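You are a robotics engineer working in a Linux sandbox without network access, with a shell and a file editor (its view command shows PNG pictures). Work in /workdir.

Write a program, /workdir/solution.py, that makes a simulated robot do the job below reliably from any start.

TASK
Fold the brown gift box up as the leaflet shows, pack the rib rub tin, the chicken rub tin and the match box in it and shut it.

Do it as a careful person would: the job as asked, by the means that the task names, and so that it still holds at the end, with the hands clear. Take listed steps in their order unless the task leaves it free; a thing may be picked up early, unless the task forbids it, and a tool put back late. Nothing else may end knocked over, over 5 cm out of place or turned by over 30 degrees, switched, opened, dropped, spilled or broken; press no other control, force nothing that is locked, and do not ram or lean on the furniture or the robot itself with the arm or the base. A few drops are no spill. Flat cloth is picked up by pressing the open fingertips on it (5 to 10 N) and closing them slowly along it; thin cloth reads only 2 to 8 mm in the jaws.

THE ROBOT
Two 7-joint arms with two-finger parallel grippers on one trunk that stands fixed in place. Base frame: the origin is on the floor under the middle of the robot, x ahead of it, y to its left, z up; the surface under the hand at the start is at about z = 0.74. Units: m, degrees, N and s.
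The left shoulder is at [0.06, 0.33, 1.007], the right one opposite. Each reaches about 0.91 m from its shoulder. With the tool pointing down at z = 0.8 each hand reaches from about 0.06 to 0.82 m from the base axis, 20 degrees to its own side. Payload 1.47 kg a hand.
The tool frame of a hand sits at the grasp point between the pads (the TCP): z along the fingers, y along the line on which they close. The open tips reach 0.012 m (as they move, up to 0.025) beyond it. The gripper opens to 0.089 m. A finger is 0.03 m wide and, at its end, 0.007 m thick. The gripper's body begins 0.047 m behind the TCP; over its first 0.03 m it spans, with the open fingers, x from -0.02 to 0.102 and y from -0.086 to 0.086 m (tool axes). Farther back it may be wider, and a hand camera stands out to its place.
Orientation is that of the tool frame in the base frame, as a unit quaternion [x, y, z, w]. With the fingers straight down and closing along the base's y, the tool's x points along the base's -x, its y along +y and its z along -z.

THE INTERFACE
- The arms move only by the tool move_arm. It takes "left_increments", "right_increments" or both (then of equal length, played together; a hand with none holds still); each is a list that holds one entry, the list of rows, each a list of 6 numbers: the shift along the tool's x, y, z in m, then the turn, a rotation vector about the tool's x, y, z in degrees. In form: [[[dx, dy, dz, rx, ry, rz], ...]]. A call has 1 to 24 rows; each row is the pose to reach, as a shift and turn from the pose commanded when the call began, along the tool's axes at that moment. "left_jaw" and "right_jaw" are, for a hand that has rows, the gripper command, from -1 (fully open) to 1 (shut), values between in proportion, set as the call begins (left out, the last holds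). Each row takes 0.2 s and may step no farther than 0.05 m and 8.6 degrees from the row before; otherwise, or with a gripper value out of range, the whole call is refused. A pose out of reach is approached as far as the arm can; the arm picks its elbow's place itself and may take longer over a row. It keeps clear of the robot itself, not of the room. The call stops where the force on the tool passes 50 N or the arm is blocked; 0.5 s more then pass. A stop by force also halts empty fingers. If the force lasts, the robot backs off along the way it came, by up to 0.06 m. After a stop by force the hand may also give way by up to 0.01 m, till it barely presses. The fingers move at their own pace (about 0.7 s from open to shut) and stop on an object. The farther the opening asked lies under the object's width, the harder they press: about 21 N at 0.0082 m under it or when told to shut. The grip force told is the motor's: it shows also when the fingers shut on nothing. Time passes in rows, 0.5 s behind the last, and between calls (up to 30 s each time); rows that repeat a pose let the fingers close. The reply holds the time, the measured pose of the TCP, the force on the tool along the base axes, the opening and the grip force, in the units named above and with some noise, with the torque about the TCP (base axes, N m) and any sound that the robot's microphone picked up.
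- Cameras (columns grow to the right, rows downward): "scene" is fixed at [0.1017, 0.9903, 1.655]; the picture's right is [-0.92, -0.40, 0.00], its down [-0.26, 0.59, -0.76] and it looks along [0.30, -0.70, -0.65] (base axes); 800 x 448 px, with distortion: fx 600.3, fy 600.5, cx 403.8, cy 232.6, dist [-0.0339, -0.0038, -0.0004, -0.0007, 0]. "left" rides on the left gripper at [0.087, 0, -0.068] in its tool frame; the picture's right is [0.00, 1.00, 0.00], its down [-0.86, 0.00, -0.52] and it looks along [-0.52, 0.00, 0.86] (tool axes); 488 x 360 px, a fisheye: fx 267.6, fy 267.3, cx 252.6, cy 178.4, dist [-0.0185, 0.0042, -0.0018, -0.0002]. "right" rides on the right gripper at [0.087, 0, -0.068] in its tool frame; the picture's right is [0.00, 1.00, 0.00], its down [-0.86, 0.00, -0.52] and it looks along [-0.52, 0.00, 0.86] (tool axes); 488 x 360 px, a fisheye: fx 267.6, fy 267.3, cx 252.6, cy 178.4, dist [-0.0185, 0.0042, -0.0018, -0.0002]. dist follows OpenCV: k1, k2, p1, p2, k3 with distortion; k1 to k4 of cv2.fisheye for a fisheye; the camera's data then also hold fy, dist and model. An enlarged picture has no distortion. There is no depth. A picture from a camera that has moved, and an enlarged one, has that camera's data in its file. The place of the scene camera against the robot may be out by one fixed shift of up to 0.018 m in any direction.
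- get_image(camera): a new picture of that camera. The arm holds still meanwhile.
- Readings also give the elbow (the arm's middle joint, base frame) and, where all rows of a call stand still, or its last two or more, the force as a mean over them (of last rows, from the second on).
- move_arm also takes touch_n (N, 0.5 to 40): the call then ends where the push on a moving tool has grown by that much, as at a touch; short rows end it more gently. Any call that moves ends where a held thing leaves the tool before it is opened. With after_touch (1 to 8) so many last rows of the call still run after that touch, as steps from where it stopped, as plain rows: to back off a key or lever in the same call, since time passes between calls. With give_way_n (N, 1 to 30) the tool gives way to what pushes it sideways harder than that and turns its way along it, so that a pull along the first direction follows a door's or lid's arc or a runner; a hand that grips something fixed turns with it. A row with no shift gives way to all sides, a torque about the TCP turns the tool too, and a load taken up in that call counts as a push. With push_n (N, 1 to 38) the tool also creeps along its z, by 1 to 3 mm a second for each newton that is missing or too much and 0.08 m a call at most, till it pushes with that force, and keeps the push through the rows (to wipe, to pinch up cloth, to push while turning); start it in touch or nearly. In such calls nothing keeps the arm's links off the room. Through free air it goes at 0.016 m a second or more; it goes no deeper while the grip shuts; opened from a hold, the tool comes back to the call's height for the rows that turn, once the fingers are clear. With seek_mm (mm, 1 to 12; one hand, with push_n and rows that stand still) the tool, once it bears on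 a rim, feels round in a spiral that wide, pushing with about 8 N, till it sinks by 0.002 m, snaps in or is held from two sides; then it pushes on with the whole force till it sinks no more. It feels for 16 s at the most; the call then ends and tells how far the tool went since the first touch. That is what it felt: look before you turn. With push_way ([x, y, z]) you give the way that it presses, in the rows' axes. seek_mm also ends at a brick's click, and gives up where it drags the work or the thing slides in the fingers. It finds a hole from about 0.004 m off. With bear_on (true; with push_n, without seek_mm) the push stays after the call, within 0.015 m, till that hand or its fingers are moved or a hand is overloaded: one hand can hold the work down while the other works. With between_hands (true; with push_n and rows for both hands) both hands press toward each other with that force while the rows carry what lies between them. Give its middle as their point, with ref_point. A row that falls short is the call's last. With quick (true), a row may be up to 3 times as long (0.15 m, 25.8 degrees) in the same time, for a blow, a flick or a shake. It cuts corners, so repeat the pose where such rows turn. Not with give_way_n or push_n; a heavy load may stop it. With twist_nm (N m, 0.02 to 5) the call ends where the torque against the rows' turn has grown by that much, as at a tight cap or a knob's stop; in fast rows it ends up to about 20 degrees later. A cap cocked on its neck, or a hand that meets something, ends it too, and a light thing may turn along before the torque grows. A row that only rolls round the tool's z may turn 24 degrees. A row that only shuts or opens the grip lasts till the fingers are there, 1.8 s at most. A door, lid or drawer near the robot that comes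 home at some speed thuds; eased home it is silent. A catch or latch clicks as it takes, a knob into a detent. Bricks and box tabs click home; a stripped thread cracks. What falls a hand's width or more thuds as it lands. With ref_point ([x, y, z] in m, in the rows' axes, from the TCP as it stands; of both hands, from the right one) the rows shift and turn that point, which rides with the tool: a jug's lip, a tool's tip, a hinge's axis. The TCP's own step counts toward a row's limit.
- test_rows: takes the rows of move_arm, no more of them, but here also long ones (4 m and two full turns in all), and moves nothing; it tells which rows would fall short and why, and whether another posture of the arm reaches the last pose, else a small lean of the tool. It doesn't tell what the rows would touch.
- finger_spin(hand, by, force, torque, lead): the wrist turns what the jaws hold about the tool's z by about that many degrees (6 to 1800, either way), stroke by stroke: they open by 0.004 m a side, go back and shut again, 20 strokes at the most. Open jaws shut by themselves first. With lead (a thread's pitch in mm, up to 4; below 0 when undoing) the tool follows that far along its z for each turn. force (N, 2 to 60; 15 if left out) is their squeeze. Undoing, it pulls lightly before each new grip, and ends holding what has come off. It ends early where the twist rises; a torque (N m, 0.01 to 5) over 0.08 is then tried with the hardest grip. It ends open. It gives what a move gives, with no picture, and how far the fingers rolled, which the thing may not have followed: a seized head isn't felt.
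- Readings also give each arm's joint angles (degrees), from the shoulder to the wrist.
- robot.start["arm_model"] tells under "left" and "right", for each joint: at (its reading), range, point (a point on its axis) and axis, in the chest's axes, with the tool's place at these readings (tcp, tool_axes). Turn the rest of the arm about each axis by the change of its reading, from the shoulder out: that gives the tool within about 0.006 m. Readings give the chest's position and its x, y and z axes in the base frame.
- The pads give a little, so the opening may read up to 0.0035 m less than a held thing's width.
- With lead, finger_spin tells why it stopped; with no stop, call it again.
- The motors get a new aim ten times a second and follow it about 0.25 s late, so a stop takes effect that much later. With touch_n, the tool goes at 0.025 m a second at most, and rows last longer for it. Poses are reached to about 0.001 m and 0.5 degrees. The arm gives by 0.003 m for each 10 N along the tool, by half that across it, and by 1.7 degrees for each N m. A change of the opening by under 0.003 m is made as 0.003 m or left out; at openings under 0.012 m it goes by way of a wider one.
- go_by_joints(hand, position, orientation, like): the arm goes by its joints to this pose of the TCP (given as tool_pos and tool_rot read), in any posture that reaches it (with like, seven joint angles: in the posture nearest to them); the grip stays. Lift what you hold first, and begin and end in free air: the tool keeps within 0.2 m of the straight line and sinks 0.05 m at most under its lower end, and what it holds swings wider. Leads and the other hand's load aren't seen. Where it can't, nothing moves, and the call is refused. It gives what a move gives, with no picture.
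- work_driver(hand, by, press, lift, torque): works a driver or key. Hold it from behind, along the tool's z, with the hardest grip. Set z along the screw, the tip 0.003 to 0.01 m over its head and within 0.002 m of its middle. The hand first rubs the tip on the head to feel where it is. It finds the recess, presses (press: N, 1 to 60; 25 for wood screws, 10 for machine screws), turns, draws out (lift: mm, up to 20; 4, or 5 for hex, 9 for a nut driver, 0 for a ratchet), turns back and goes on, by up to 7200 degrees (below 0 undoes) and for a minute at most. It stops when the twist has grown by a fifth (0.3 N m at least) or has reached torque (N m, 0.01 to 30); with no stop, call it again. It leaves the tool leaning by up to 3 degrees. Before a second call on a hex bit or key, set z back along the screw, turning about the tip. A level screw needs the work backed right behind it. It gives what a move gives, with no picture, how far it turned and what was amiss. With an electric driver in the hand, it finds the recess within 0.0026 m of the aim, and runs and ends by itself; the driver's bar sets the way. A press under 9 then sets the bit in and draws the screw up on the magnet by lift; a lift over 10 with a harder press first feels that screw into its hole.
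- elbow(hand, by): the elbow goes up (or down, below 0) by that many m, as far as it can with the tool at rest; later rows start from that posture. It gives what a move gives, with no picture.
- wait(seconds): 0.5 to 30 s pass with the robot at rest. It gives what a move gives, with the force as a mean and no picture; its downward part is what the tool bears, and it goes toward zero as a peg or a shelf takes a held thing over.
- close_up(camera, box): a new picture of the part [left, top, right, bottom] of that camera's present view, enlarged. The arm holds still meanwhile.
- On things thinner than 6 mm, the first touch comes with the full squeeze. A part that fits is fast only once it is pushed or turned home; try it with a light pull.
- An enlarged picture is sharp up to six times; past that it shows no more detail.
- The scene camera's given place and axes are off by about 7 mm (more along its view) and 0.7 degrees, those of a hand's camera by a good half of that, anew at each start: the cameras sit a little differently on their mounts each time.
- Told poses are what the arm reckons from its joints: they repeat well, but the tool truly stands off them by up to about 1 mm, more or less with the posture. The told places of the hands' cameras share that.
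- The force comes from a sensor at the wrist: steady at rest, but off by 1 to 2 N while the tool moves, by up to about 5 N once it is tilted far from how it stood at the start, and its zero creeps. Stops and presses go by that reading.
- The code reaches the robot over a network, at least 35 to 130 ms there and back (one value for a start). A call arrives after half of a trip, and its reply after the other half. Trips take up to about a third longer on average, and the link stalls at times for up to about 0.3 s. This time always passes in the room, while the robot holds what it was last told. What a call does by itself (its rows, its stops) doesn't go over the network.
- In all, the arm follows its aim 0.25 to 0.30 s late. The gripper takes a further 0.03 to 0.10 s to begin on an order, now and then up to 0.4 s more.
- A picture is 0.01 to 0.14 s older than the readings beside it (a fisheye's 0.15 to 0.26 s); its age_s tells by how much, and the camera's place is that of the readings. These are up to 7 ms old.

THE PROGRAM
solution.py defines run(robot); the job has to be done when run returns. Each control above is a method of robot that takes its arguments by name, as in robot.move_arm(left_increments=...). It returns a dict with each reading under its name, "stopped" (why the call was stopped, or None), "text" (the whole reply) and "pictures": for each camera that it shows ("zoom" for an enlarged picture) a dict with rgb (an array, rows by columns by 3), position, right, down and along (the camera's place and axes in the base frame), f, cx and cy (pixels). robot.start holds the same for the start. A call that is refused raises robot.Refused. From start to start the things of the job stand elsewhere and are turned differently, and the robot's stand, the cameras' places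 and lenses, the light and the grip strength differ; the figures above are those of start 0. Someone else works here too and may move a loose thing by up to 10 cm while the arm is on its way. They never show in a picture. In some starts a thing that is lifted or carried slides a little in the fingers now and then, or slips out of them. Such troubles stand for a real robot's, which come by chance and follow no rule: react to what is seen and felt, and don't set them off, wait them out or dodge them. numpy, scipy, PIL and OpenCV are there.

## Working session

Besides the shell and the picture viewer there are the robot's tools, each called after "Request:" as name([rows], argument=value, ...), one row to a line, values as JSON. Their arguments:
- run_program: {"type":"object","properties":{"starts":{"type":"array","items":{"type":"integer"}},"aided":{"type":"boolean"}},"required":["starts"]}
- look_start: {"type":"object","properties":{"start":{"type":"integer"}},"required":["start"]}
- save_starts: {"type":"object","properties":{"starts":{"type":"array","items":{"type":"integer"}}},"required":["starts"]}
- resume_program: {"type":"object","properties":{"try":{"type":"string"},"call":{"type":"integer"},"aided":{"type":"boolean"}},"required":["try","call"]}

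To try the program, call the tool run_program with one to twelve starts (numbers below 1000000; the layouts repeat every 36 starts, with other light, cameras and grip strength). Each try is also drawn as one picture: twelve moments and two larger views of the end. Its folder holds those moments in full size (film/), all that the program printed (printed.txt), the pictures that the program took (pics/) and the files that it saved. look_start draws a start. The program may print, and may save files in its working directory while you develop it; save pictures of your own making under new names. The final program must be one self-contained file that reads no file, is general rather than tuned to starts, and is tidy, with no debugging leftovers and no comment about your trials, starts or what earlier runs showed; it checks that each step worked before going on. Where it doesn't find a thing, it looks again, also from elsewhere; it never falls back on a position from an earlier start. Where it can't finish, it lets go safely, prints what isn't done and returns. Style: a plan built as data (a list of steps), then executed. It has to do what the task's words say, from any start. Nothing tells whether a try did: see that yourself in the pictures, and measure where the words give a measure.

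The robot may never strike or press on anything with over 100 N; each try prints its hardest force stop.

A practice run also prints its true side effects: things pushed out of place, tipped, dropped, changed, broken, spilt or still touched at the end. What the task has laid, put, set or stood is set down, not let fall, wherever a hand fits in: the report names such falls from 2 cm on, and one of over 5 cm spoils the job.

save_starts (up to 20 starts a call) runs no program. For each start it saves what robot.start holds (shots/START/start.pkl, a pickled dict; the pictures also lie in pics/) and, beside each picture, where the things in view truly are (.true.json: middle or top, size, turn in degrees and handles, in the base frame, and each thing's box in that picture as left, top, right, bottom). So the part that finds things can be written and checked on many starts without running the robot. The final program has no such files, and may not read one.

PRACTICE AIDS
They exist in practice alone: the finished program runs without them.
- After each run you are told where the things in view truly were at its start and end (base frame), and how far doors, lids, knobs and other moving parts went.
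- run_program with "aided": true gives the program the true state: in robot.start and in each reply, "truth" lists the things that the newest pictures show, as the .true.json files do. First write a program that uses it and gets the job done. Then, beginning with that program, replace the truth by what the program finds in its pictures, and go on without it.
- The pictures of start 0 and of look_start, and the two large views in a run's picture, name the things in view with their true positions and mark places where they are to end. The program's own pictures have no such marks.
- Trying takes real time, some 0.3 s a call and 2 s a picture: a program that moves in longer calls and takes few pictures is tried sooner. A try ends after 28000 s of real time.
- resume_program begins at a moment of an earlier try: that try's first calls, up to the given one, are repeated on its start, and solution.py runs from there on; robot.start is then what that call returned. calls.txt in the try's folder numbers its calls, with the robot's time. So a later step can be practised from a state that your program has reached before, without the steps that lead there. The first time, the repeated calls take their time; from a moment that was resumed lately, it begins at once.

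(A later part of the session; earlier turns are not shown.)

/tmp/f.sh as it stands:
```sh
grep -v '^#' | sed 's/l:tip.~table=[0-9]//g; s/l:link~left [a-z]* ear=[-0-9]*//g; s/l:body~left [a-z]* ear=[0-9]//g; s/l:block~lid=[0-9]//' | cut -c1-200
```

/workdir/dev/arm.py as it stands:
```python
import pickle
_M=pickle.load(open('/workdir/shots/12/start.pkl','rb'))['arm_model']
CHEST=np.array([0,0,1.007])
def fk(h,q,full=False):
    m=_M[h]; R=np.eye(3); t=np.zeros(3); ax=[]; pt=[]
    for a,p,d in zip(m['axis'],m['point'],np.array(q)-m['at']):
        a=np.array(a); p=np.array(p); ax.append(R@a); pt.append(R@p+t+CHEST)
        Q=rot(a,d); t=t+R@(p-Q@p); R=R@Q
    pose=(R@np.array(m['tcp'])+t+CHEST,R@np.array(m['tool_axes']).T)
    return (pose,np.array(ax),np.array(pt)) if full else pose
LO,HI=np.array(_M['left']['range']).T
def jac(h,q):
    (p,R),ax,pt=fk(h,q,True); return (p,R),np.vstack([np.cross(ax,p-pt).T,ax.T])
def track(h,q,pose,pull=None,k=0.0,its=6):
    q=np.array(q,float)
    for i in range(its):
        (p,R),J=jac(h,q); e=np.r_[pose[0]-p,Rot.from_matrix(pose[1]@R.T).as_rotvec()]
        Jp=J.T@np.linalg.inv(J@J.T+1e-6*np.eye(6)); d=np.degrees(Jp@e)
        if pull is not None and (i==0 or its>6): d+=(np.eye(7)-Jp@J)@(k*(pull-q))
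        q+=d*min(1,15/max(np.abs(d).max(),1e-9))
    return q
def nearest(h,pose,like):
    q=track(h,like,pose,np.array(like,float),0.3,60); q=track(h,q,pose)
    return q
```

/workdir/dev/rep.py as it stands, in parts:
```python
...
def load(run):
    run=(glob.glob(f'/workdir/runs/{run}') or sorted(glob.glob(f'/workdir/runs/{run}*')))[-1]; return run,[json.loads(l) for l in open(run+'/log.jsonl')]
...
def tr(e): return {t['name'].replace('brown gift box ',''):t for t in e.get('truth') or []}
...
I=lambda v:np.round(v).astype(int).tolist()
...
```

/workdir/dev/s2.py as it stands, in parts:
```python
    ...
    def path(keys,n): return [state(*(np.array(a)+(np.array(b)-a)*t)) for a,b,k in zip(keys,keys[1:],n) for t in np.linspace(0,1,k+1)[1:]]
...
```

```bash
cd /workdir && cat dev/dry2.py dev/f.sh; ls dev; for s in 125 128 134; do python3 dev/rep.py 053_start$s 12 16 -v | cut -c1-170 | grep -v REFUSED | awk 'NR<=70' | grep -E "^##|crease_flap|tuck|take_hold:903" | head -24; done
```

```text
"""Kinematic stand-in for the robot: postures and clearances of the plan. usage: dry2.py edge first last [best tags]"""
import sys,pickle
for f in ('p1_base','p2_model','p3_see','p4_arms','p5_job'): exec(open(f'/workdir/src/{f}.py').read())
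Rot=Rotation; np.set_printoptions(precision=2,suppress=True,linewidth=200)
def tipz(o): return 0.055*np.sqrt(1-((o/2-0.009)/0.055)**2)-0.0299
_c=open('/workdir/dev/clear.py').read().split('\n',1)[1].replace("SAMP={n:_samples(v[3]) for n,v in PANELS.items()}","PANELS=BLANK.plates; SAMP={n:_samples(v.outline*1000) for n,v in PANELS.items()}")
exec(_c); exec(open('/workdir/dev/arm.py').read())
def between(a,b,t): return Pose(*a).toward(Pose(*b),t)
def apart(a,b): return Pose(*a).gap(Pose(*b))[1]
_d=open('/workdir/dev/dry.py').read(); _d=_d[_d.index('def links'):].replace('s.job.B if s.job and getattr(s.job,\'still\',True) else None','s.job.box if s.moving else None').replace('s.job.B','s.job.box'); exec(_d)
class Dry2(Dry):
    moving=False
    def name(s):
        f=sys._getframe()
        while not (f.f_code.co_name in vars(Job) and f.f_code.co_name!='hold'): f=f.f_back
        s.tag=f.f_code.co_name[:12]+f':{f.f_lineno}'
    def move_arm(s,**k):
        s.name(); r=Dry.move_arm(s,**k)
        if k.get('touch_n')==4 and len(k.get('left_increments',k.get('right_increments'))[0])<24: r['stopped']='stopped in row 1 as was asked'
        if k.get('push_n')==15: r['text']='click click'
        return r
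    def go_by_joints(s,**k): s.name(); s.tag=s.tag+' '+[n for n,v in POSTURES.items() if list(v)==k['like']][0]; return Dry.go_by_joints(s,**k)
    def check(s,res,B=None):
        Dry.check(s,res,B); e=s.job.edge
        for h in HANDS:
            p,R=fk(h,s.q[h]); W=np.vstack([q/1000@R.T+p for _,q in skin(s.o[h])]); rad=np.zeros(len(W))
            for n,a,b,r in links(h,s.q[h]): W=np.vstack([W,np.linspace(a,b,6)]); rad=np.r_[rad,[r]*6]
            z=W[:,2]-TABLE; d=(e+0.49+0.8*np.clip(z,0,0.3)-W[:,0])*0.78-rad; k=f'{h[0]}~leaflet'; res[k]=min(res.get(k,1e9),d[z<0.33].min()*1000 if (z<0.33).any() else 1e9)
            s.low+=[(s.tag,*w[:2]) for w,r in zip(W,rad) if w[2]-r<TABLE+0.024]
def setup(edge,quiet=False):
    r=Dry2(); r.low=[]; j=Job(r); r.job=j; j.edge=edge; j.box=BLANK.laid((edge+0.17,-0.03),-80); r.quiet=quiet
    j.items={n:block(*ITEMS[n][1:]).laid(p,y) for n,p,y in (('match box',(edge+0.15,0.42),79),('rib rub tin',(edge+0.12,-0.46),140),('chicken rub tin',(edge+0.28,-0.38),20))}
    Job.look=lambda s,*a:s.box; Job.search_box=lambda s,*a:None; P={}; globals()['find_packed']=lambda v,n,b:(P.setdefault(n,[None,(dict(m=-66,r=62,c=-4)[n[0]],4)])).pop(0); globals()['fit_item']=lambda v,g:Fit(g,30,0); Job.survey=lambda s:s.look_round(); Arms.views=lambda s,h=HANDS:[]; globals()['left_behind']=lambda *a:False; Job.see_item=lambda s,*a:True; Arms.has=lambda s,*a:None
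    return r,j
if __name__=='__main__':
    r,j=setup(float(sys.argv[1])); a,b=int(sys.argv[2]),int(sys.argv[3]); only='-q' in sys.argv; r.moving='-m' in sys.argv
    _rep=r.report
    def rep(hs,worst,res):
        if only and min([w[0] for w in worst.values()])>=15 and min(res.values(),default=99)>=r.show: return
        _rep(hs,worst,res)
    r.report=rep
    for i,st in enumerate(PLAN[:b]):
        r.quiet=i<a
        if i==a: r.runs=[]
        if i>=a: print('##',i,st.what)
        if st.hold: j.hold(*st.hold)
        getattr(j,st.action.__name__)(*st.details)
    r.quiet=False; print('time',r.t)
    best(r.runs,[t for t,*_ in r.runs if any(t.endswith(' '+w) for w in sys.argv[4:])])
cut -c1-200 | sed -E 's/[lr]:tip.~table=-?[0-9]+//g; s/[lr]:link~(left|right) (front|back) ear=-?[0-9]//g; s/[lr]:block~lid=7//; s/[lr]:link~(left|right) (outer|top|inner)=4//g' | grep -E '!J|=|Error|line'
arm.py
build.py
clear.py
d1.py
d2.py
dbg.py
dry.py
dry2.py
e1.py
e10.py
e11.py
e12.py
e13.py
e14.py
e2.py
e3.py
e4.py
e5.py
e6.py
e7.py
e8.py
e9.py
ears.py
f.sh
geo.py
inbox.py
j1.py
j2.py
j3.py
lib0.py
lib1.py
lib2.py
model.py
mont.py
off1.py
off2.py
ov.py
plan.py
rect.py
rep.py
s1.py
s2.py
t1.py
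t2.py
tops.py
## 12 pack the chicken rub tin t=391 n=239
## 13 crease the tuck flap t=424 n=258
  #261 429s take_hold:903 l e=[0, 0, 0] 0.1 F=[-2, -1, 0] o=2.6  | [502, -3, 741] -85.0 
  #262 433s crease_flap:1362 l e=[0, 0, 0] 0.1 F=[-1, -2, 0] o=3.3  | [547, 1, 744] -86.0 tf=104 l=13
  #263 435s crease_flap:1363 l e=[0, 0, 0] 0.2 F=[-1, -2, 0] o=2.6  | [523, -1, 742] -86.0 tf=50 l=5
## 14 fold the lid's right wing t=435 n=263
## 15 fold the lid's left wing t=453 n=276
  #279 459s take_hold:903 r e=[0, 0, 1] 0.1 F=[1, -5, 2] o=2.6  | [520, -2, 741] -86.0 
## 16 tuck the flap in t=484 n=295
## 12 pack the chicken rub tin t=421 n=246
## 13 crease the tuck flap t=455 n=266
  #269 461s take_hold:903 l e=[0, 0, 0] 0.1 F=[0, 0, 0] o=2.7  | [503, -6, 741] -86.0 
  #270 464s crease_flap:1362 l e=[1, 0, 0] 0.3 F=[0, -1, 0] o=3.2  | [549, -2, 744] -86.0 tf=104 l=14
  #271 467s crease_flap:1363 l e=[0, 0, 0] 0.4 F=[1, -1, 0] o=2.7  | [524, -5, 742] -85.0 tf=50 l=6
## 14 fold the lid's right wing t=467 n=271
## 15 fold the lid's left wing t=483 n=284
  #287 489s take_hold:903 r e=[0, 0, 0] 0.2 F=[0, 1, 0] o=3.2  | [522, -5, 742] -85.0 
## 16 tuck the flap in t=513 n=303
## 12 pack the chicken rub tin t=442 n=248
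## 13 crease the tuck flap t=474 n=267
  #270 480s take_hold:903 l e=[0, 0, 0] 0.2 F=[0, 0, -1] o=2.6  | [505, -5, 741] -86.0 
  #271 484s crease_flap:1362 l e=[0, 1, 0] 0.3 F=[0, 2, -1] o=3.3  | [550, -1, 744] -86.0 tf=104 l=13
  #272 486s crease_flap:1363 l e=[0, 0, 0] 0.3 F=[0, 1, -1] o=2.6  | [523, -3, 742] -86.0 tf=52 l=4
## 14 fold the lid's right wing t=486 n=272
## 15 fold the lid's left wing t=503 n=285
  #288 511s take_hold:903 r e=[0, 0, 0] 0.5 F=[1, 1, 0] o=3.3  | [523, -3, 742] -86.0 
## 16 tuck the flap in t=536 n=304
```

```bash
cd /workdir && for s in 120 121 122 124 125 127 128 129 130 133 134 135; do echo "== $s"; python3 dev/rep.py 053_start$s 8 16 -v | cut -c1-170 | grep -v REFUSED | awk '/^##/{if(last)print "   ",step,last; step=$2} /\| \[/{match($0,/\| \[[^]]*\] [-0-9.]*/); last=substr($0,RSTART+2,RLENGTH-2)} END{print "   ",step,last}' | tr '\n' ' ' | sed 's/, 74[0-9]//g; s/\.0//g'; echo; done
```

```text
== 120
    8 [494, 2] -89     9 [496, 0] -89     10 [496, 0] -89     11 [496, 0] -89     12 [496, 0] -89     13 [514, 1] -88     14 [511, 1] -88     15 [512, 1] -88     16 [512, 1] -88 
== 121
    8 [495, 0] -90     9 [494, -2] -90     10 [495, -2] -90     11 [495, -2] -90     12 [504, -7] -85     13 [526, -5] -85     14 [524, -4] -85     15 [522, -5] -85     16 [522, -5] -85 
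== 122
    8 [493, 3] -90     9 [493, 4] -90     10 [493, 5] -90     11 [493, 5] -90     12 [493, 5] -90     13 [514, 5] -90     14 [509, 5] -90     15 [509, 4] -90     16 [509, 4] -90 
== 124
    8 [495, 1] -89     9 [495, 0] -89     10 [495, 0] -89     11 [495, 0] -89     12 [495, 0] -89     13 [515, 0] -89     14 [512, 1] -89     15 [511, 0] -89     16 [511, 0] -89 
== 125
    8 [494, 3] -90     9 [494, 2] -90     10 [494, 2] -90     11 [502, -3] -86     12 [502, -3] -86     13 [523, -1] -86     14 [521, -2] -86     15 [522, -2] -86     16 [522, -2] -86 
== 127
    8 [517, -2] -91     9 [517, -2] -91     10 [518, -2] -91     11 [518, -2] -91     12 [518, -2] -91     13 [534, -3] -91     14 [533, -2] -91     15 [532, -3] -91     16 [532, -3] -91 
== 128
    8 [496, 1] -89     9 [495, 0] -90     10 [495, 0] -90     11 [503, -6] -86     12 [503, -6] -86     13 [524, -5] -85     14 [523, -4] -86     15 [522, -6] -85     16 [522, -6] -85 
== 129
    8 [495, 2] -89     9 [495, 1] -89     10 [496, 1] -89     11 [496, 1] -89     12 [496, 1] -89     13 [513, 1] -89     14 [512, 2] -89     15 [512, 1] -89     16 [512, 1] -89 
== 130
    8 [493, -2] -90     9 [492, -4] -91     10 [493, -4] -91     11 [493, -4] -91     12 [493, -4] -91     13 [509, -4] -92     14 [506, -4] -92     15 [505, -3] -92     16 [505, -3] -92 
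== 133
    8 [495, 1] -90     9 [495, -1] -90     10 [496, -1] -90     11 [496, -1] -90     12 [498, -2] -88     13 [522, -2] -88     14 [520, -2] -89     15 [518, -2] -89     16 [518, -2] -89 
== 134
    8 [496, 1] -90     9 [496, 0] -90     10 [497, -1] -90     11 [497, -1] -90     12 [505, -5] -86     13 [523, -3] -86     14 [524, -3] -86     15 [523, -4] -86     16 [523, -4] -86 
== 135
    8 [497, 3] -89     9 [498, 1] -90     10 [498, 0] -90     11 [498, 0] -90     12 [499, 0] -89     13 [517, 0] -89     14 [517, 0] -89     15 [515, -1] -89     16 [515, -1] -89 
```

```bash
cd /workdir && cat src/p2_model.py && python3 dev/rep.py 053_start125 16 16 -v | cut -c1-200 | head -14
```

```text
# ---------------------------------------------------------------- the things

class Plate:
    """A flat part: its outline, sampled densely, its thickness and the crease that it hangs on."""

    def __init__(self, outline, thickness, parent=None, crease=(0, 0), axis=(1, 0)):
        self.outline = np.array(outline, float) / 1000
        self.thickness = thickness / 1000
        self.parent = parent
        self.crease = np.array([*crease, thickness / 2]) / 1000
        self.axis = np.array([*axis, 0.0])
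        points, tangents = [], []
        for a, b in zip(self.outline, np.roll(self.outline, -1, axis=0)):
            count = int(np.linalg.norm(b - a) / 0.007) + 1
            points += [[*(a + (b - a) * (i + 0.5) / count), 0] for i in range(count)]
            tangents += [[*unit(b - a), 0]] * count
        self.points, self.tangents = np.array(points), np.array(tangents)


CARD = 2.8


def gift_box():
    """The blank lying flat: x to the right, y toward the lid, z up, the origin under the floor."""
    def both(half):
        return half + [(-x, y) for x, y in reversed(half)]

    plates = {
        'floor': Plate(both([(108.2, -66.5), (108.2, 66.5)]), CARD),
        'front': Plate(both([(4, -129.5), (8, -132.5), (11, -139.5), (104.8, -139.5), (104.8, -66.5)]),
                       CARD, 'floor', (0, -66.5), (-1, 0)),
        'back': Plate(both([(104.8, 66.5), (104.8, 139.7)]), CARD, 'floor', (0, 66.5)),
        'lid': Plate(both([(97, 139.7), (97, 269)]), CARD, 'back', (0, 139.7)),
        'flap': Plate(both([(92, 269), (92, 315), (89.3, 325.5), (82, 332.8), (72, 335.5)]), CARD, 'lid', (0, 269)),
    }
    ear = [(104.8, 68.5), (166.8, 68.5), (166.8, 121), (142, 134.3), (104.8, 137.2)]
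    sides = {
        'front ear': ('front', [(x, -y) for x, y in ear]),
        'back ear': ('back', ear),
        'outer': ('floor', [(108.2, -67.3), (181.3, -67.3), (181.3, 67.3), (108.2, 67.3)]),
        'top': ('{} outer', [(181.3, -63.7), (188.1, -63.7), (188.1, 63.7), (181.3, 63.7)]),
        'inner': ('{} top', [(188.1, -63.3), (259.2, -60.8), (259.2, -48), (260.7, -46), (260.7, -24), (259.2, -22),
                             (259.2, 22), (260.7, 24), (260.7, 46), (259.2, 48), (259.2, 60.8), (188.1, 63.3)]),
        'wing': ('lid', [(97, 141), (106, 142.5), (119, 148.7), (131, 158), (143, 171), (158, 193),
                         (160.4, 200), (160.4, 238.7), (97, 262.8)]),
    }
    for (side, k), (name, (parent, outline)) in product(SIDE.items(), sides.items()):
        plates[f'{side} {name}'] = Plate([(k * x, y) for x, y in outline], CARD, parent.format(side),
                                         (k * outline[0][0], 0), (0, -k))
    return plates


class Thing:
    """Plates joined by creases: where the first one lies and how far each crease is bent."""

    def __init__(self, plates, c, R, angles=()):
        self.plates, self.c, self.R, self.angles = plates, np.array(c, float), R, dict(angles)
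        self.frames = {}

    @property
    def yaw(self):
        return bearing(self.R)

    def angle(self, name):
        return self.angles.get(name, 0)

    def bent(self, angles=(), **more):
        return Thing(self.plates, self.c, self.R, {**self.angles, **dict(angles), **more})

    def moved(self, by):
        return Thing(self.plates, self.c + by, self.R, self.angles)

    def laid(self, place, yaw):
        """The same thing, level on the table."""
        return Thing(self.plates, [place[0], place[1], TABLE], rot(UP, yaw), self.angles)

    def carried(self, start, end):
        """The same thing after a ride with a tool from one pose to another."""
        turn = end.R @ start.R.T
        return Thing(self.plates, end.p + turn @ (self.c - start.p), turn @ self.R, self.angles)

    def swung(self, point, axis, angle):
        turn, pivot = rot(self.V(*axis), angle), self.P(*point)
        return Thing(self.plates, pivot + turn @ (self.c - pivot), turn @ self.R, self.angles)

    def grounded(self):
        return self.moved(UP * (TABLE - self.rim()[0][:, 2].min()))

    def frame(self, name):
        if name is None:
            return self.R, self.c
        if name not in self.frames:
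            plate = self.plates[name]
            R, c = self.frame(plate.parent)
            turn = rot(plate.axis, self.angle(name))
            self.frames[name] = R @ turn, c + R @ (plate.crease - turn @ plate.crease)
        return self.frames[name]

    def P(self, x, y, z=CARD / 2, on=None):
        """A point of a plate, given in millimetres as on the flat blank, in the room."""
        R, c = self.frame(on)
        return c + R @ np.array([x, y, z]) / 1000

    def V(self, x, y, z, on=None):
        """A direction that rides on a plate, in the room."""
        return self.frame(on)[0] @ np.array([x, y, z], float)

    def rim(self):
        """Points round all plates on their lower and upper faces, and the outline's direction there."""
        parts = []
        for name, plate in self.plates.items():
            R, c = self.frame(name)
            lower = plate.points @ R.T + c
            parts.append([lower, lower + R[:, 2] * plate.thickness, plate.tangents @ R.T])
        return np.concatenate(parts, axis=1)

    def rings(self, rim):
        """Splits values that belong to the rim's points by plate."""
        return np.split(rim, np.cumsum([len(plate.points) for plate in self.plates.values()])[:-1])

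    def pinch(self, on, x, y, inward, camera):
        """The pose that holds a plate by its faces, with the fingertips at (x, y)."""
        return tip(self.P(x, y, on=on), pointing(self.V(*inward, 0, on), self.V(*camera, 0, on)), 0.003)


def block(length, width, height):
    corners = [(length * i / 2, width * j / 2) for i, j in ((-1, -1), (1, -1), (1, 1), (-1, 1))]
    return Thing({'body': Plate(corners, height, axis=(0, 1))}, [0, 0, TABLE], np.eye(3))


BLANK = Thing(gift_box(), [0, 0, TABLE], np.eye(3))
Item = namedtuple('Item', 'colour length width height')
ITEMS = {
    'rib rub tin': Item('red', 94, 54, 16),
    'chicken rub tin': Item('yellow', 94, 54, 16),
    'match box': Item('blue', 110, 46, 16),
}
/workdir/runs/053_start125
## 16 tuck the flap in t=484 n=295
```

```bash
cd /workdir && python3 dev/rep.py 053_start125 11 11 -v | cut -c1-200; python3 dev/rep.py 053_start121 12 12 -v | cut -c1-200; python3 dev/rep.py 053_start125 16 17 -v | cut -c1-200 | head -20
```

```text
/workdir/runs/053_start125
## 11 pack the rib rub tin t=355 n=217
/workdir/runs/053_start121
## 12 pack the chicken rub tin t=404 n=248
/workdir/runs/053_start125
## 16 tuck the flap in t=484 n=295
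  #296 485s draw_back:876 r e=[0, 0, 0] 0.2 F=[1, -5, -1] o=30.7  | [522, -2, 741] -86.0 tf=52 rlw=87 rwt=86 riw=93 row=90 rbe=90 rfe=90 llw=84 bw=91 fw=90
  #297 486s draw_back:879 r e=[0, 0, 0] 0.3 F=[2, -5, -1] o=30.7  | [522, -2, 741] -86.0 lwt=87 low=90
  #298 489s stand_by:810 r e=[1, 0, 0] 0.2 F=[0, -1, -1] o=30.7  | [522, -2, 741] -86.0 lfe=90
  #301 look 536/0 at [522, 0] -86 err [0, 2] 0.1  | lbe=90 liw=93
  #302 493s tuck:1396 r e=[-54, 28, 105] 43.4 F=[0, -2, -1] o=30.7 q=[0, 45, 28, 58, 6, 97, 35] ght hand): the force on the tool passed its limit at 50 N ( | [522, 0, 741] -86.0 
  #303 494s draw_back:876 r e=[0, 1, 1] 0.2 F=[0, -1, -1] o=58.7  | [522, 0, 741] -86.0 
  #304 495s draw_back:879 r e=[-13, 150, -86] 0.2 F=[0, -1, -1] o=58.7 q=[6, 59, 27, 24, 3, 116, 37]  | [522, 0, 741] -86.0 
  #305 496s draw_back:876 r e=[0, 0, 0] 0.1 F=[0, -1, -1] o=86.8  | [522, 0, 741] -86.0 
  #306 497s draw_back:879 r e=[-32, 150, -129] 0.2 F=[0, -2, -1] o=86.8 q=[6, 58, 27, 24, 3, 115, 37]  | [522, 0, 741] -86.0 
  #307 498s draw_back:879 r e=[-32, 149, -129] 0.1 F=[0, -2, -1] o=86.8 q=[6, 58, 27, 25, 3, 115, 37]  | [522, 0, 741] -86.0 
  #308 499s draw_back:879 r e=[-32, 149, -129] 0.2 F=[0, -2, -1] o=86.8 q=[6, 58, 27, 24, 3, 116, 37]  | [522, 0, 741] -86.0 
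  #309 500s draw_back:879 r e=[-32, 149, -129] 0.1 F=[0, -2, -1] o=86.8 q=[6, 58, 27, 24, 3, 116, 37]  | [522, 0, 741] -86.0 
  #310 500s draw_back:879 r e=[-32, 147, -129] 0.0 F=[0, -1, -1] o=86.8 q=[6, 58, 27, 24, 3, 116, 37]  | [522, 0, 741] -86.0 
```

```bash
cd /workdir && python3 dev/rep.py 053_start125 11 12 -v | cut -c1-200; python3 dev/rep.py 053_start121 12 13 -v | cut -c1-200; grep -n "50 N" runs/053_start125/*.txt | cut -c1-700 | head -5; cat dev/rep.py | head -60
```

```text
/workdir/runs/053_start125
## 11 pack the rib rub tin t=355 n=217
  #217 look 460/0 at [494, 4] -90 err [0, 2] -0.0  | low=90 lbe=90 lwt=87 riw=93 bw=89 liw=93 lfe=90 rwt=86 fw=90 rbe=90 row=90 rfe=90
  #218 360s reach_for:1228 r e=[0, 0, 1] 0.3 F=[0, 0, 0] o=88.4  | [494, 2, 741] -90.0 
  #220 rrt [36, 0] at [624, -424] err [-1, 3] -0
  #221 362s take:1242 r e=[0, 0, -1] 0.1 F=[0, 0, 0] o=80.5  | [494, 2, 741] -90.0 
  #222 364s take:1243 r e=[0, 0, 0] 0.1 F=[0, 0, 0] o=80.5  | [494, 2, 741] -90.0 
  #223 366s take:1244 r e=[0, 0, 0] 0.1 F=[0, 0, 0] o=54.1  | [494, 2, 741] -90.0 
  #224 369s put_in:1319 r e=[0, 0, 0] 0.1 F=[0, 0, 0] o=54.1  | [494, 2, 741] -90.0 
  #227 look 238/0 at [493, 2] -90 err [-1, 0] 0.2 li+3 | 
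  #227 in hand 13/7 moved [3, 0, 0] err [-1, 0, -1] tilt 0
  #228 372s put_in:1327 r e=[1, 0, 0] 0.5 F=[0, -1, 0] o=54.1  | [494, 2, 741] -90.0 
  #229 377s set_down:1252 r e=[0, 0, 5] 0.3 F=[0, 0, 1] o=54.1 row 17 (right hand): the force on the tool changed by as mu | [494, 2, 741] -90.0 
  #230 378s set_down:1255 r e=[0, 0, 0] 0.4 F=[0, 0, 0] o=60.1  | [494, 2, 741] -90.0 
  #231 378s set_down:1256 r e=[-1, 1, 0] 0.1 F=[0, 0, 0] o=60.1  | [494, 2, 741] -90.0 
  #232 380s push_along:1336 r e=[-1, 0, -1] 0.1 F=[0, 0, 0] o=0.0  | [494, 2, 741] -90.0 
  #233 381s push_along:1337 r e=[0, 0, 0] 0.1 F=[0, 0, 0] o=0.0  | [494, 2, 741] -90.0 
  #234 383s push_along:1338 r e=[0, 0, 1] 0.1 F=[0, 0, 0] o=0.0  | [494, 2, 741] -90.0 
  #235 385s pack:1351 r e=[-1, 2, 0] 0.3 F=[-1, 0, 0] o=0.0  | [494, 2, 741] -90.0 
  #236 390s stand_by:810 r e=[0, 0, 0] 0.1 F=[-1, -1, 0] o=0.0  | [502, -3, 741] -86.0 
  #239 look 512/1 at [501, -2] -86 err [-1, 1] -0.1 li+3 | 
  #239 rrt packed [57, 10] true [63, 9, 10, 2]
## 12 pack the chicken rub tin t=391 n=239
/workdir/runs/053_start121
## 12 pack the chicken rub tin t=404 n=248
  #248 look 437/0 at [495, -1] -90 err [0, 1] -0.2  | lfe=90 low=90 lwt=87 fw=90 rbe=90 liw=92 riw=92 rwt=87 lbe=90 row=90 bw=89 rfe=90
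  #249 409s reach_for:1228 r e=[0, 0, 0] 0.3 F=[0, 0, 0] o=0.0  | [495, -2, 741] -90.0 
  #251 crt [36, 0] at [620, -425] err [-1, 1] -0
  #252 412s take:1242 r e=[0, 0, 0] 0.3 F=[0, 0, 0] o=80.0  | [495, -2, 741] -90.0 
  #253 413s take:1243 r e=[0, 0, 0] 0.3 F=[0, 0, 0] o=80.0  | [495, -2, 741] -90.0 
  #254 415s take:1244 r e=[0, 0, 0] 0.3 F=[0, 0, 0] o=53.9  | [495, -2, 741] -90.0 
  #255 418s put_in:1319 r e=[0, 0, 0] 0.3 F=[0, 0, 0] o=53.9  | [495, -2, 741] -90.0 
  #258 look 237/0 at [495, 0] -90 err [0, 2] -0.1  | 
  #258 in hand 29/0 moved [1, 1, 0] err [0, 1, 0] tilt 0
  #259 421s put_in:1327 r e=[1, 0, 0] 0.3 F=[0, 0, 0] o=53.9  | [495, -2, 741] -90.0 
  #260 426s set_down:1252 r e=[0, 0, 8] 0.0 F=[0, 0, 0] o=53.9 row 17 (right hand): the force on the tool changed by as mu | [495, -2, 741] -90.0 
  #261 427s set_down:1255 r e=[0, 0, 0] 0.0 F=[0, 0, 0] o=60.1  | [495, -2, 741] -90.0 
  #262 427s set_down:1256 r e=[0, 0, -1] 0.0 F=[0, 0, 0] o=60.1  | [495, -2, 741] -90.0 
  #263 429s pack:1351 r e=[-1, 0, 0] 0.2 F=[0, 0, 0] o=60.1  | [495, -2, 741] -90.0 
  #264 434s stand_by:810 r e=[0, 0, 0] 0.2 F=[0, 0, 0] o=60.1  | [504, -7, 741] -85.0 
  #267 look 480/0 at [503, -6] -85 err [-1, 1] 0.0 li+3 | 
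  #267 crt packed [-2, 5] true [-6, 4, 10, -1]
## 13 crease the tuck flap t=435 n=267
runs/053_start125/printed.txt:1:Could not tuck the flap in: the arm was stopped (right hand): the force on the tool passed its limit at 50 N (the readings are from after the stop); the commanded pose is now the measured one.
"""rep.py RUN [first last] [-v]: a try's log in short."""
import sys,json,glob,numpy as np
from scipy.spatial.transform import Rotation as Rot
def load(run):
    run=(glob.glob(f'/workdir/runs/{run}') or sorted(glob.glob(f'/workdir/runs/{run}*')))[-1]; return run,[json.loads(l) for l in open(run+'/log.jsonl')]
short=lambda n:''.join(w[0] for w in n.split())
def tr(e): return {t['name'].replace('brown gift box ',''):t for t in e.get('truth') or []}
def angles(T): return {short(n):round(t['now']) for n,t in T.items() if 'now' in t}
def tyaw(T):
    for a,c in (('left outer wall','right outer wall'),):
        if a in T and c in T: d=np.array(T[c]['pivot'])-T[a]['pivot']; return np.degrees(np.arctan2(d[1],d[0]))
    return T['brown gift box']['yaw']
yaw=lambda b:np.degrees(np.arctan2(b['R'][1][0],b['R'][0][0])); wrap=lambda a,p=360:(a+p/2)%p-p/2
I=lambda v:np.round(v).astype(int).tolist()
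if __name__=='__main__':
    run,L=load(sys.argv[1]); nums=[int(a) for a in sys.argv[2:] if a.isdigit()]; a,b=(nums+[0,99][len(nums):]); v='-v' in sys.argv
    lastn=-1; T={}; step=0; shown={}; print(run)
    for e in L:
        if e['kind']=='step':
            step=e['step']
            if a<=step<=b: print(f"## {step} {e['what']} t={e['t']:.0f} n={e['n']}")
        if e['kind']=='call': now=tr(e); T.update(now)
        if not a<=step<b: continue
        if e['kind']=='refused': print('  REFUSED',e['at'],e['why'][:150])
        if e['kind']=='look' and (e['n']!=lastn or e['fits']>1):
            lastn=e['n']
            t=T.get('brown gift box'); B=e['box']; A=angles(T); ch={k:x for k,x in A.items() if abs(x-shown.get(k,0))>2}; shown.update(ch)
            print(f"  #{e['n']} look {e['found']}/{e['wrong']}"+(f" x{e['fits']}" if e['fits']>1 else ''),*(['at',I(np.array(B['c'][:2])*1000),round(yaw(B))] if B else ['NONE']),*(['err',I((np.array(B['c'][:2])-t['centre'][:2])*1000),f"{wrap(yaw(B)-tyaw(T)):.1f}",
                  ' '.join(f"{k[:2]}{B['a'][k]-T[n]['now']:+.0f}" for k,n in (('front','front wall'),('back','back wall'),('lid','lid'),('flap','tuck flap')) if k in B['a'] and n in T and abs(B['a'][k]-T[n]['now'])>2.5)] if B and t else []),'|',' '.join(f'{k}={x}' for k,x in ch.items()))
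        if e['kind']=='packed' and e['at'] is not None:
            t,bb=T[e['name']],T['brown gift box']; y=np.radians(tyaw(T)); d=(np.array(t['centre'])-bb['centre'])*1000
            print(f"  #{e['n']} {short(e['name'])} packed",I(e['at']),'true',I([np.cos(y)*d[0]+np.sin(y)*d[1],-np.sin(y)*d[0]+np.cos(y)*d[1],d[2],wrap(t['yaw']-tyaw(T)-90,180)]))
        if e['kind']=='inhand':
            c=np.array(e['item']['c']); t=min([T[n] for n in ('match box','rib rub tin','chicken rub tin') if n in T],key=lambda t:np.linalg.norm(t['centre']-c))
            print(f"  #{e['n']} in hand {e['found']}/{e['wrong']} moved",I((c-e['guess']['c'])*1000),'err',I((c+[0,0,0.008]-t['centre'])*1000),'tilt',t['tilt'])
        if e['kind']=='item':
            t=T.get(e['name']); B=e['item']; print(f"  #{e['n']} {short(e['name'])}",max(e['fits'],default=None),*(['at',I(np.array(B['c'][:2])*1000)] if B else ['NONE']),*(['err',I((np.array(B['c'][:2])-t['centre'][:2])*1000),f"{wrap(yaw(B)-t['yaw'],180):.0f}"] if B and t else []))
        if e['kind']=='call' and e['call'] in('move_arm','go_by_joints'):
            r=e['r']; out=[]; odd=r['stopped'] and not e['at'][0].startswith('set_down') or e['heard'] and 'heard' in e['heard'][-1]
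            for h in ('left','right'):
                p=np.array(e['aim'][h][:3]); R=Rot.from_quat(e['aim'][h][3:]); k=e['args']
                if h+'_increments' in k: row=np.array(k[h+'_increments']); p,R=p+R.apply(row[:3]),R*Rot.from_rotvec(row[3:],degrees=True)
                elif k.get('hand')==h: p,R=np.array(k['position']),Rot.from_quat(k['orientation'])
                else: continue
                err=(np.array(r[h+'_tool_pos'])-p)*1000; ang=np.degrees((R.inv()*Rot.from_quat(r[h+'_tool_rot'])).magnitude()); F=np.array(r[h+'_contact_force']); q=np.array(r[h+'_joint angles'])
                bad=('push_n' not in k and (np.linalg.norm(err)>(9 if 'touch_n' in k else 6) or np.linalg.norm(F)>12)) or ang>2.5 or np.abs(q[[0,2,4,6]]).max()>172
                odd=odd or bad; out.append(f"{h[0]} e={I(err)} {ang:.1f} F={I(F)} o={r[h+'_opening']*1000:.1f}"+(f' q={I(q)}' if bad else ''))
            if v or odd:
                A=angles(now); ch={k:x for k,x in A.items() if abs(x-shown.get(k,0))>2}; shown.update(ch); t=now.get('brown gift box')
                print(f"  #{e['n']} {r['time']:.0f}s {e['at'][0]}",' '.join(out),(r['stopped'] or '')[11:70],*[h for h in e['heard'] if 'heard' in h],'|',*([I(np.array(t['centre'])*1000),t['yaw']] if t and v else []),' '.join(f'{k}={x}' for k,x in ch.items()))
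```

```bash
cd /workdir && cat > /tmp/bs.py <<'E'
import sys; sys.path.insert(0,'/workdir/dev')
from rep import *
for s in sys.argv[2:]:
    run,L=load(f'{sys.argv[1]}_start{s}')
    print(s)
    for e in L:
        if e['kind']=='call' and e['call'] in('move_arm','go_by_joints') and e['at'][0].startswith('tuck') :
            k=e['args']
            if k.get('hand')=='right' or 'right_increments' in k: print('  ',e['n'],e['at'][0],I(e['r']['right_joint angles']),I(np.array(e['r']['right_tool_pos'])*1000),I(np.array(e['r']['right_elbow'])*1000),I(e['r']['right_contact_force']))
E
python3 /tmp/bs.py 053 120 127 133 125; cat dev/arm.py; sed -n '/def links/,$p' dev/dry.py; cat dev/clear.py
```

```text
120
   302 tuck:1396 [-7, 64, 22, 50, 29, 96, -11] [639, -117, 865] [345, -345, 1091] [0, 1, -1]
   303 tuck:1397 [1, 63, 24, 61, 32, 80, -10] [606, 2, 815] [343, -302, 1095] [0, 1, -1]
   308 tuck:1406 [-8, 64, 22, 50, 29, 98, -11] [640, -137, 875] [344, -353, 1094] [0, 0, 0]
127
   408 tuck:1396 [-9, 66, 26, 48, 27, 95, -8] [652, -125, 865] [347, -352, 1082] [0, 1, -1]
   409 tuck:1397 [0, 66, 27, 58, 29, 80, -8] [623, -3, 814] [347, -308, 1082] [0, 1, -1]
   414 tuck:1406 [-11, 65, 26, 48, 26, 97, -9] [652, -145, 876] [345, -361, 1087] [0, 1, 0]
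133
   344 tuck:1396 [-7, 65, 21, 49, 30, 97, -11] [643, -122, 865] [346, -346, 1088] [0, 0, 0]
   345 tuck:1397 [1, 64, 23, 60, 32, 81, -10] [611, -3, 816] [344, -304, 1093] [0, 0, 0]
   350 tuck:1406 [-9, 64, 22, 49, 29, 98, -11] [643, -142, 875] [344, -355, 1092] [0, 0, 0]
125
   302 tuck:1396 [0, 45, 28, 58, 6, 97, 35] [599, -86, 970] [300, -306, 1182] [0, -2, -1]
import pickle
_M=pickle.load(open('/workdir/shots/12/start.pkl','rb'))['arm_model']
CHEST=np.array([0,0,1.007])
def fk(h,q,full=False):
    m=_M[h]; R=np.eye(3); t=np.zeros(3); ax=[]; pt=[]
    for a,p,d in zip(m['axis'],m['point'],np.array(q)-m['at']):
        a=np.array(a); p=np.array(p); ax.append(R@a); pt.append(R@p+t+CHEST)
        Q=rot(a,d); t=t+R@(p-Q@p); R=R@Q
    pose=(R@np.array(m['tcp'])+t+CHEST,R@np.array(m['tool_axes']).T)
    return (pose,np.array(ax),np.array(pt)) if full else pose
LO,HI=np.array(_M['left']['range']).T
def jac(h,q):
    (p,R),ax,pt=fk(h,q,True); return (p,R),np.vstack([np.cross(ax,p-pt).T,ax.T])
def track(h,q,pose,pull=None,k=0.0,its=6):
    q=np.array(q,float)
    for i in range(its):
        (p,R),J=jac(h,q); e=np.r_[pose[0]-p,Rot.from_matrix(pose[1]@R.T).as_rotvec()]
        Jp=J.T@np.linalg.inv(J@J.T+1e-6*np.eye(6)); d=np.degrees(Jp@e)
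        if pull is not None and (i==0 or its>6): d+=(np.eye(7)-Jp@J)@(k*(pull-q))
        q+=d*min(1,15/max(np.abs(d).max(),1e-9))
    return q
def nearest(h,pose,like):
    q=track(h,like,pose,np.array(like,float),0.3,60); q=track(h,q,pose)
    return q
def links(h,q):
    (p,R),ax,pt=fk(h,q,True)
    return [('upper',pt[1],pt[2],0.06),('fore',pt[3],pt[4],0.055),('j6',pt[4],pt[4]+(p-R[:,2]*0.247-pt[4]),0.05),('hand',p-R[:,2]*0.25,p-R[:,2]*0.11,0.047)]
def seg(a,b,c,d):
    t=np.linspace(0,1,9)[:,None]; P=a+(b-a)*t; cd=d-c; u=np.clip((P-c)@cd/max(cd@cd,1e-9),0,1)[:,None]
    return np.linalg.norm(P-c-u*cd,axis=1).min()
def margin(h,q):
    m=np.minimum(q-LO,HI-q); m[3]=min(m[3],160-q[3]+10); return m.min(),int(m.argmin())+1
class Dry:
    dry=True
    class Refused(Exception): pass
    def __init__(s,q=None,show=8):
        s.q=q or {h:np.array([27,-3,3,119,0,64,-150.]) for h in HANDS}; s.o={h:0.0889 for h in HANDS}; s.t=0; s.tag=''; s.job=None; s.show=show; s.runs=[]; s.cur={}; s.quiet=False
        s.start=s.reply()
    def reply(s):
        r=dict(stopped=None,text='',time=s.t)
        for h in HANDS:
            p,R=fk(h,s.q[h]); r.update({h+'_tool_pos':p,h+'_tool_rot':Rot.from_matrix(R).as_quat(),h+'_contact_force':np.zeros(3),h+'_opening':max(s.o[h],0.003),h+'_joint angles':s.q[h].copy()})
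        return r
    def check(s,res,B=None):
        L={h:links(h,s.q[h]) for h in HANDS}
        def put(k,d): res[k]=min(res.get(k,1e9),d)
        for n,a,b,r in L['left']:
            for m,c,d,r2 in L['right']: put(f'l:{n}~r:{m}',(seg(a,b,c,d)-r-r2)*1000-10)
        for h in HANDS:
            for n,a,b,r in L[h]:
                put(f'{h[0]}:{n}~table',(min(a[2],b[2])-r-0.74)*1000-10); put(f'{h[0]}:{n}~y',(0.66-max(abs(a[1]),abs(b[1]))-r)*1000)
                if B is not None and n!='hand':
                    for pn in ('lid','flap','left wing','right wing'):
                        Rr,c=B.frame(pn); w=SAMP[pn][::7]@Rr.T+c; ab=b-a; u=np.clip((w-a)@ab/(ab@ab),0,1)[:,None]
                        put(f'{h[0]}:{n}~{pn}',(np.linalg.norm(w-a-u*ab,axis=1).min()-r)*1000)
        for d,(a,b) in clear(B,{h:(fk(h,s.q[h]),s.o[h]) for h in HANDS},s.show):
            if 'tip' not in a or b=='table' or ':' in b: put(a+'~'+b,d)
    def report(s,hs,worst,res):
        if s.quiet: return
        print(f'{s.t:5.0f} {s.tag:12s}',' '.join(f'{h[0]}{np.round(s.q[h]).astype(int).tolist()}'+(f' !J{worst[h][1]}:{worst[h][0]:.0f}' if worst[h][0]<15 else '') for h in hs),' '.join(f'{k}={d:.0f}' for k,d in sorted(res.items(),key=lambda e:e[1])[:5] if d<s.show))
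    def move_arm(s,**k):
        hs=[h for h in HANDS if h+'_increments' in k]; base={h:fk(h,s.q[h]) for h in hs}; worst={h:(999,0) for h in hs}; res={}
        for h in hs:
            if h+'_jaw' in k: s.o[h]=(1-k[h+'_jaw'])/2*0.0889
        n=len(k[hs[0]+'_increments'][0]); assert 1<=n<=24
        for i in range(n):
            for h in hs:
                row=np.array(k[h+'_increments'][0][i]); p,R=base[h]; pose=(p+R@row[:3],R@Rot.from_rotvec(row[3:],degrees=True).as_matrix())
                now=fk(h,s.q[h]); assert np.linalg.norm(now[0]-pose[0])<=0.0501*(3 if k.get('quick') else 1) and apart(now,pose)<=(24 if np.abs(row[:5]).max()<1e-3 else 8.61),(s.tag,h,i)
                s.q[h]=track(h,track(h,s.q[h],between(now,pose,0.5),its=2),pose,its=4); worst[h]=min(worst[h],margin(h,s.q[h]))
                if h in s.cur: s.cur[h][-1].append(pose)
            if not s.quiet and (i%3==2 or i==n-1): s.check(res,s.job.B if s.job and getattr(s.job,'still',True) else None)
        s.t+=0.2*n+0.6
        if s.tag!='grip': s.report(hs,worst,res)
        return s.reply()
    def go_by_joints(s,hand,position,orientation,like):
        h=hand; pose=(np.array(position),Rot.from_quat(orientation).as_matrix()); q0=s.q[h].copy(); q=nearest(h,pose,like); res={}
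        for t in np.linspace(0,1,10)[1:]:
            s.q[h]=q0+(q-q0)*t
            if not s.quiet: s.check(res,s.job.B if s.job else None)
        s.t+=0.7+np.abs(q-q0).max()/50; s.report([h],{h:margin(h,q)},res)
        s.cur[h]=(s.tag,h,q.copy(),[pose]); s.runs.append(s.cur[h]); return s.reply()
    def wait(s,seconds): s.t+=seconds; return s.reply()
def swivels(h,q):
    """Postures that share the tool pose of q."""
    pose=fk(h,q); out=[]
    for sg in (1,-1):
        c=q.copy(); last=None
        for i in range(22):
            n=np.linalg.svd(jac(h,c)[1])[2][-1]
            n=n*(np.sign(n@last) if last is not None else sg); last=n; c=track(h,c+n*14,pose,its=3)
            if margin(h,c)[0]<0: break
            out.append(c)
    return [q]+out
def best(runs,tags):
    for tag,h,q,poses in runs:
        if tag not in tags: continue
        rows=[]
        for c in swivels(h,q):
            x=c.copy(); w=(999,0); ey=[]; ez=[]
            for P in poses:
                x=track(h,x,P,its=4); w=min(w,margin(h,x)); e=fk(h,x,True)[2][3]; ey.append(e[1]*-SIDE[h]); ez.append(e[2])
            rows.append((w,c,x,min(ey),max(ey),min(ez)))
        print(tag,h)
        for w,c,x,a,b,z in sorted(rows,key=lambda r:-r[0][0])[:12:2]: print(f'   J{w[1]}:{w[0]:.0f}',np.round(c).astype(int).tolist(),'->',np.round(x).astype(int).tolist(),f'elbow y {a:.2f}..{b:.2f} z>{z:.2f}')
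exec(open('/workdir/dev/lib1.py').read()); exec(open('/workdir/dev/model.py').read())
def _samples(poly,d=5):
    poly=np.array(poly,float); pts=[]
    for a,b in zip(poly,np.roll(poly,-1,0)):
        n=int(np.linalg.norm(b-a)/2.5)+1; pts+=[a+(b-a)*t for t in np.arange(n)/n]
    c=poly.astype(np.float32)
    pts+=[(x,y) for x in np.arange(poly[:,0].min(),poly[:,0].max(),d) for y in np.arange(poly[:,1].min(),poly[:,1].max(),d) if cv2.pointPolygonTest(c,(float(x),float(y)),False)>0]
    p=np.array(pts); return np.c_[p,np.full(len(p),1.4)]/1000
SAMP={n:_samples(v[3]) for n,v in PANELS.items()}
def parts(o):
    o=o*1000; zt=tipz(o/1000)*1000; L=[]
    for s,nm in ((1,'+'),(-1,'-')):
        L.append(('tip'+nm,'b',(0,s*(o/2+3.15),zt-21),(16,3.15,21)))
        L.append(('tip'+nm,'b',(0,s*(o/2+9.3),zt-26),(8.5,3,18)))
        L.append(('link','c',(0,s*(o/2+8),zt-44),(0,s*(o/2+26),zt-61),7.5))
        L.append(('link','c',(0,s*(o/2+28),zt-63),(0,s*(o/2+31),zt-80),9))
        L.append(('link','c',(0,s*(o/2+31),zt-80),(0,s*35,-91),9))
        for x in (-9,9): L.append(('link','c',(x,s*(o/2+11),zt-46),(x,s*20,-76),6))
    L+=[('body','b',(0,0,-56),(22,30,9)),('body','b',(0,0,-80),(30,45,15)),('body','b',(0,0,-122),(37,52,28)),('block','b',(-48,0,-125),(12,25,25)),
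        ('cam','c',(90,0,-76),(90,0,-76),24),('cam','c',(37,0,-130),(87,0,-78),7),('wrist','c',(0,0,-190),(0,0,-250),47)]
    return L
def sdf(part,q):
    if part[1]=='b':
        d=np.abs(q-part[2])-part[3]; return np.linalg.norm(np.maximum(d,0),axis=1)+np.minimum(d.max(1),0)
    a,b=np.array(part[2],float),np.array(part[3],float); ab=b-a; t=np.clip((q-a)@ab/max(ab@ab,1e-9),0,1)
    return np.linalg.norm(q-a-t[:,None]*ab,axis=1)-part[4]
_S=np.array([v for v in np.ndindex(3,3,3)],float)-1
def skin(o):
    out=[]
    for p in parts(o):
        if p[1]=='b': out.append((p[0],np.array(p[2])+_S*p[3]))
        else:
            u=_S[np.abs(_S).sum(1)>0]; u=u/np.linalg.norm(u,axis=1)[:,None]
            out.append((p[0],np.vstack([np.array(p[2])+(np.array(p[3])-p[2])*t+u*p[4] for t in (0,.5,1)])))
    return out
def clear(B,hands,show=12):
    """hands: {name:(pose,opening)} -> sorted list of (mm, what)"""
    res={}
    W={n:(lambda R,c:SAMP[n]@R.T+c)(*B.frame(n)) for n in PANELS} if B else {}
    def put(k,d): res[k]=min(res.get(k,1e9),d)
    for h,((p,R),o) in hands.items():
        for n,w in W.items():
            q=(w-p)@R*1000
            if np.linalg.norm(q-[0,0,-100],axis=1).min()>230: continue
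            for part in parts(o): put((h[0]+':'+part[0],n),sdf(part,q).min()-1.4)
        for nm,q in skin(o):
            w=q/1000@R.T+p; put((h[0]+':'+nm,'table'),(w[:,2].min()-0.74)*1000)
            for h2,((p2,R2),o2) in hands.items():
                if h2>h:
                    for part in parts(o2): put((h[0]+':'+nm,h2[0]+':'+part[0]),sdf(part,(w-p2)@R2*1000).min())
    return sorted((d,k) for k,d in res.items() if d<show)
def say(tag,B,hands,show=12,skip=()):
    print(tag,'; '.join(f'{a}~{b} {d:.0f}' for d,(a,b) in clear(B,hands,show) if not any(s[0] in a and s[1] in b for s in skip)))
```

```bash
cd /workdir && cat > /tmp/pk.py <<'E'
import sys; sys.path.insert(0,'/workdir/dev')
from rep import *
for s in sys.argv[2:]:
    run,L=load(f'{sys.argv[1]}_start{s}')
    C=[e for e in L if e['kind']=='call' and e['call'] in('move_arm','go_by_joints')]
    for a,b in zip(C,C[1:]):
        if a['at'][0].startswith('pack') and b['call']=='go_by_joints':
            h=b['args']['hand']; ta,tb=tr(a).get('brown gift box'),tr(b).get('brown gift box')
            print(s,h,I(a['r'][h+'_joint angles']),'->',I(b['r'][h+'_joint angles']),I((np.array(tb['centre'])-ta['centre'])*1000))
E
python3 /tmp/pk.py 053 120 121 122 124 125 128 133 134 135; python3 - <<'E'
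import pickle
M=pickle.load(open('/workdir/shots/12/start.pkl','rb'))['arm_model']
print(M['left']['range'])
E
python3 dev/dry2.py 0.3 11 13 | cut -c1-200 | grep -E "stand_by|pack:"
```

```text
120 left [25, 1, -2, 128, -2, 49, -154] -> [8, -12, -6, 108, 14, 83, 91] [0, 0, 0]
120 right [22, 2, 1, 126, -2, 49, -158] -> [8, -12, -5, 108, 14, 84, 91] [0, 0, 0]
120 right [-43, 4, 66, 127, -6, 49, -154] -> [8, -12, -6, 108, 14, 84, 91] [0, 0, 0]
121 left [-16, 1, 40, 128, -2, 49, -156] -> [9, -12, -7, 108, 14, 83, 91] [0, 0, 0]
121 right [55, 1, -32, 128, -1, 49, -156] -> [14, -12, -11, 108, 13, 83, 92] [0, 0, 0]
121 right [-59, 47, 96, 124, -53, 70, -119] -> [9, -12, -7, 108, 14, 84, 91] [9, -5, 0]
122 left [-4, 0, 26, 128, -2, 48, -157] -> [8, -12, -6, 108, 14, 83, 91] [0, 0, 0]
122 right [39, 1, -15, 128, -1, 48, -156] -> [10, -12, -7, 108, 14, 83, 91] [0, 0, 0]
122 right [119, -32, -88, 126, -40, 59, -128] -> [13, -12, -10, 108, 13, 83, 91] [0, 0, 0]
124 left [38, 1, -14, 128, -1, 49, -155] -> [14, -12, -11, 109, 13, 83, 92] [0, 0, 0]
124 right [-53, 7, 77, 127, -11, 49, -150] -> [9, -12, -6, 108, 14, 84, 91] [0, 0, 0]
124 right [-23, 2, 46, 127, -3, 48, -156] -> [9, -12, -7, 108, 14, 84, 91] [0, 0, 0]
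125 left [44, 0, -21, 128, -1, 48, -156] -> [13, -12, -10, 108, 13, 83, 92] [0, 0, 0]
125 right [-58, 47, 96, 124, -53, 70, -119] -> [8, -12, -6, 108, 14, 84, 91] [8, -5, 0]
125 right [31, 4, -10, 124, 0, 50, -163] -> [12, -12, -9, 108, 13, 83, 92] [0, 0, 0]
128 left [-6, 1, 30, 128, -2, 48, -155] -> [8, -12, -5, 108, 14, 84, 91] [0, 0, 0]
128 right [-59, 45, 95, 124, -52, 68, -120] -> [10, -12, -8, 108, 14, 84, 91] [8, -6, 0]
128 right [-28, 6, 50, 124, -7, 50, -158] -> [8, -12, -6, 108, 14, 83, 91] [0, 0, 0]
133 left [14, 1, 10, 127, -2, 49, -156] -> [7, -12, -5, 108, 14, 84, 91] [0, 0, 0]
133 right [34, 1, -11, 128, -2, 49, -155] -> [11, -12, -8, 108, 13, 83, 91] [0, 0, 0]
133 right [-58, 55, 98, 123, -59, 76, -116] -> [10, -12, -7, 108, 14, 83, 91] [2, -1, 0]
134 left [120, -32, -89, 125, -40, 60, -127] -> [10, -12, -8, 108, 13, 83, 91] [0, 0, 0]
134 right [46, 1, -22, 127, -1, 49, -156] -> [14, -12, -11, 108, 13, 83, 92] [0, 0, 0]
134 right [-58, 50, 96, 123, -55, 72, -118] -> [9, -12, -7, 108, 14, 83, 91] [8, -4, 0]
135 left [-8, 1, 31, 127, -2, 49, -155] -> [9, -12, -7, 108, 14, 83, 91] [0, 0, 0]
135 right [59, 2, -36, 126, 0, 49, -158] -> [14, -12, -11, 108, 13, 83, 92] [0, 0, 0]
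135 right [-58, 45, 94, 123, -51, 69, -120] -> [9, -12, -7, 108, 14, 83, 91] [1, 0, 0]
[[-175.0, 175.0], [-116.0, 118.0], [-175.0, 175.0], [-3.0, 181.0], [-175.0, 175.0], [-95.0, 178.0], [-175.0, 175.0]]
  326 pack:663     r[32, 1, -8, 127, -1, 49, -156] 
  332 stand_by:122 watch r[2, -12, -1, 108, 15, 84, 90] 
  352 pack:663     r[-10, 1, 33, 127, -2, 49, -155] 
  358 stand_by:122 watch r[2, -12, -1, 108, 15, 84, 90] 
```

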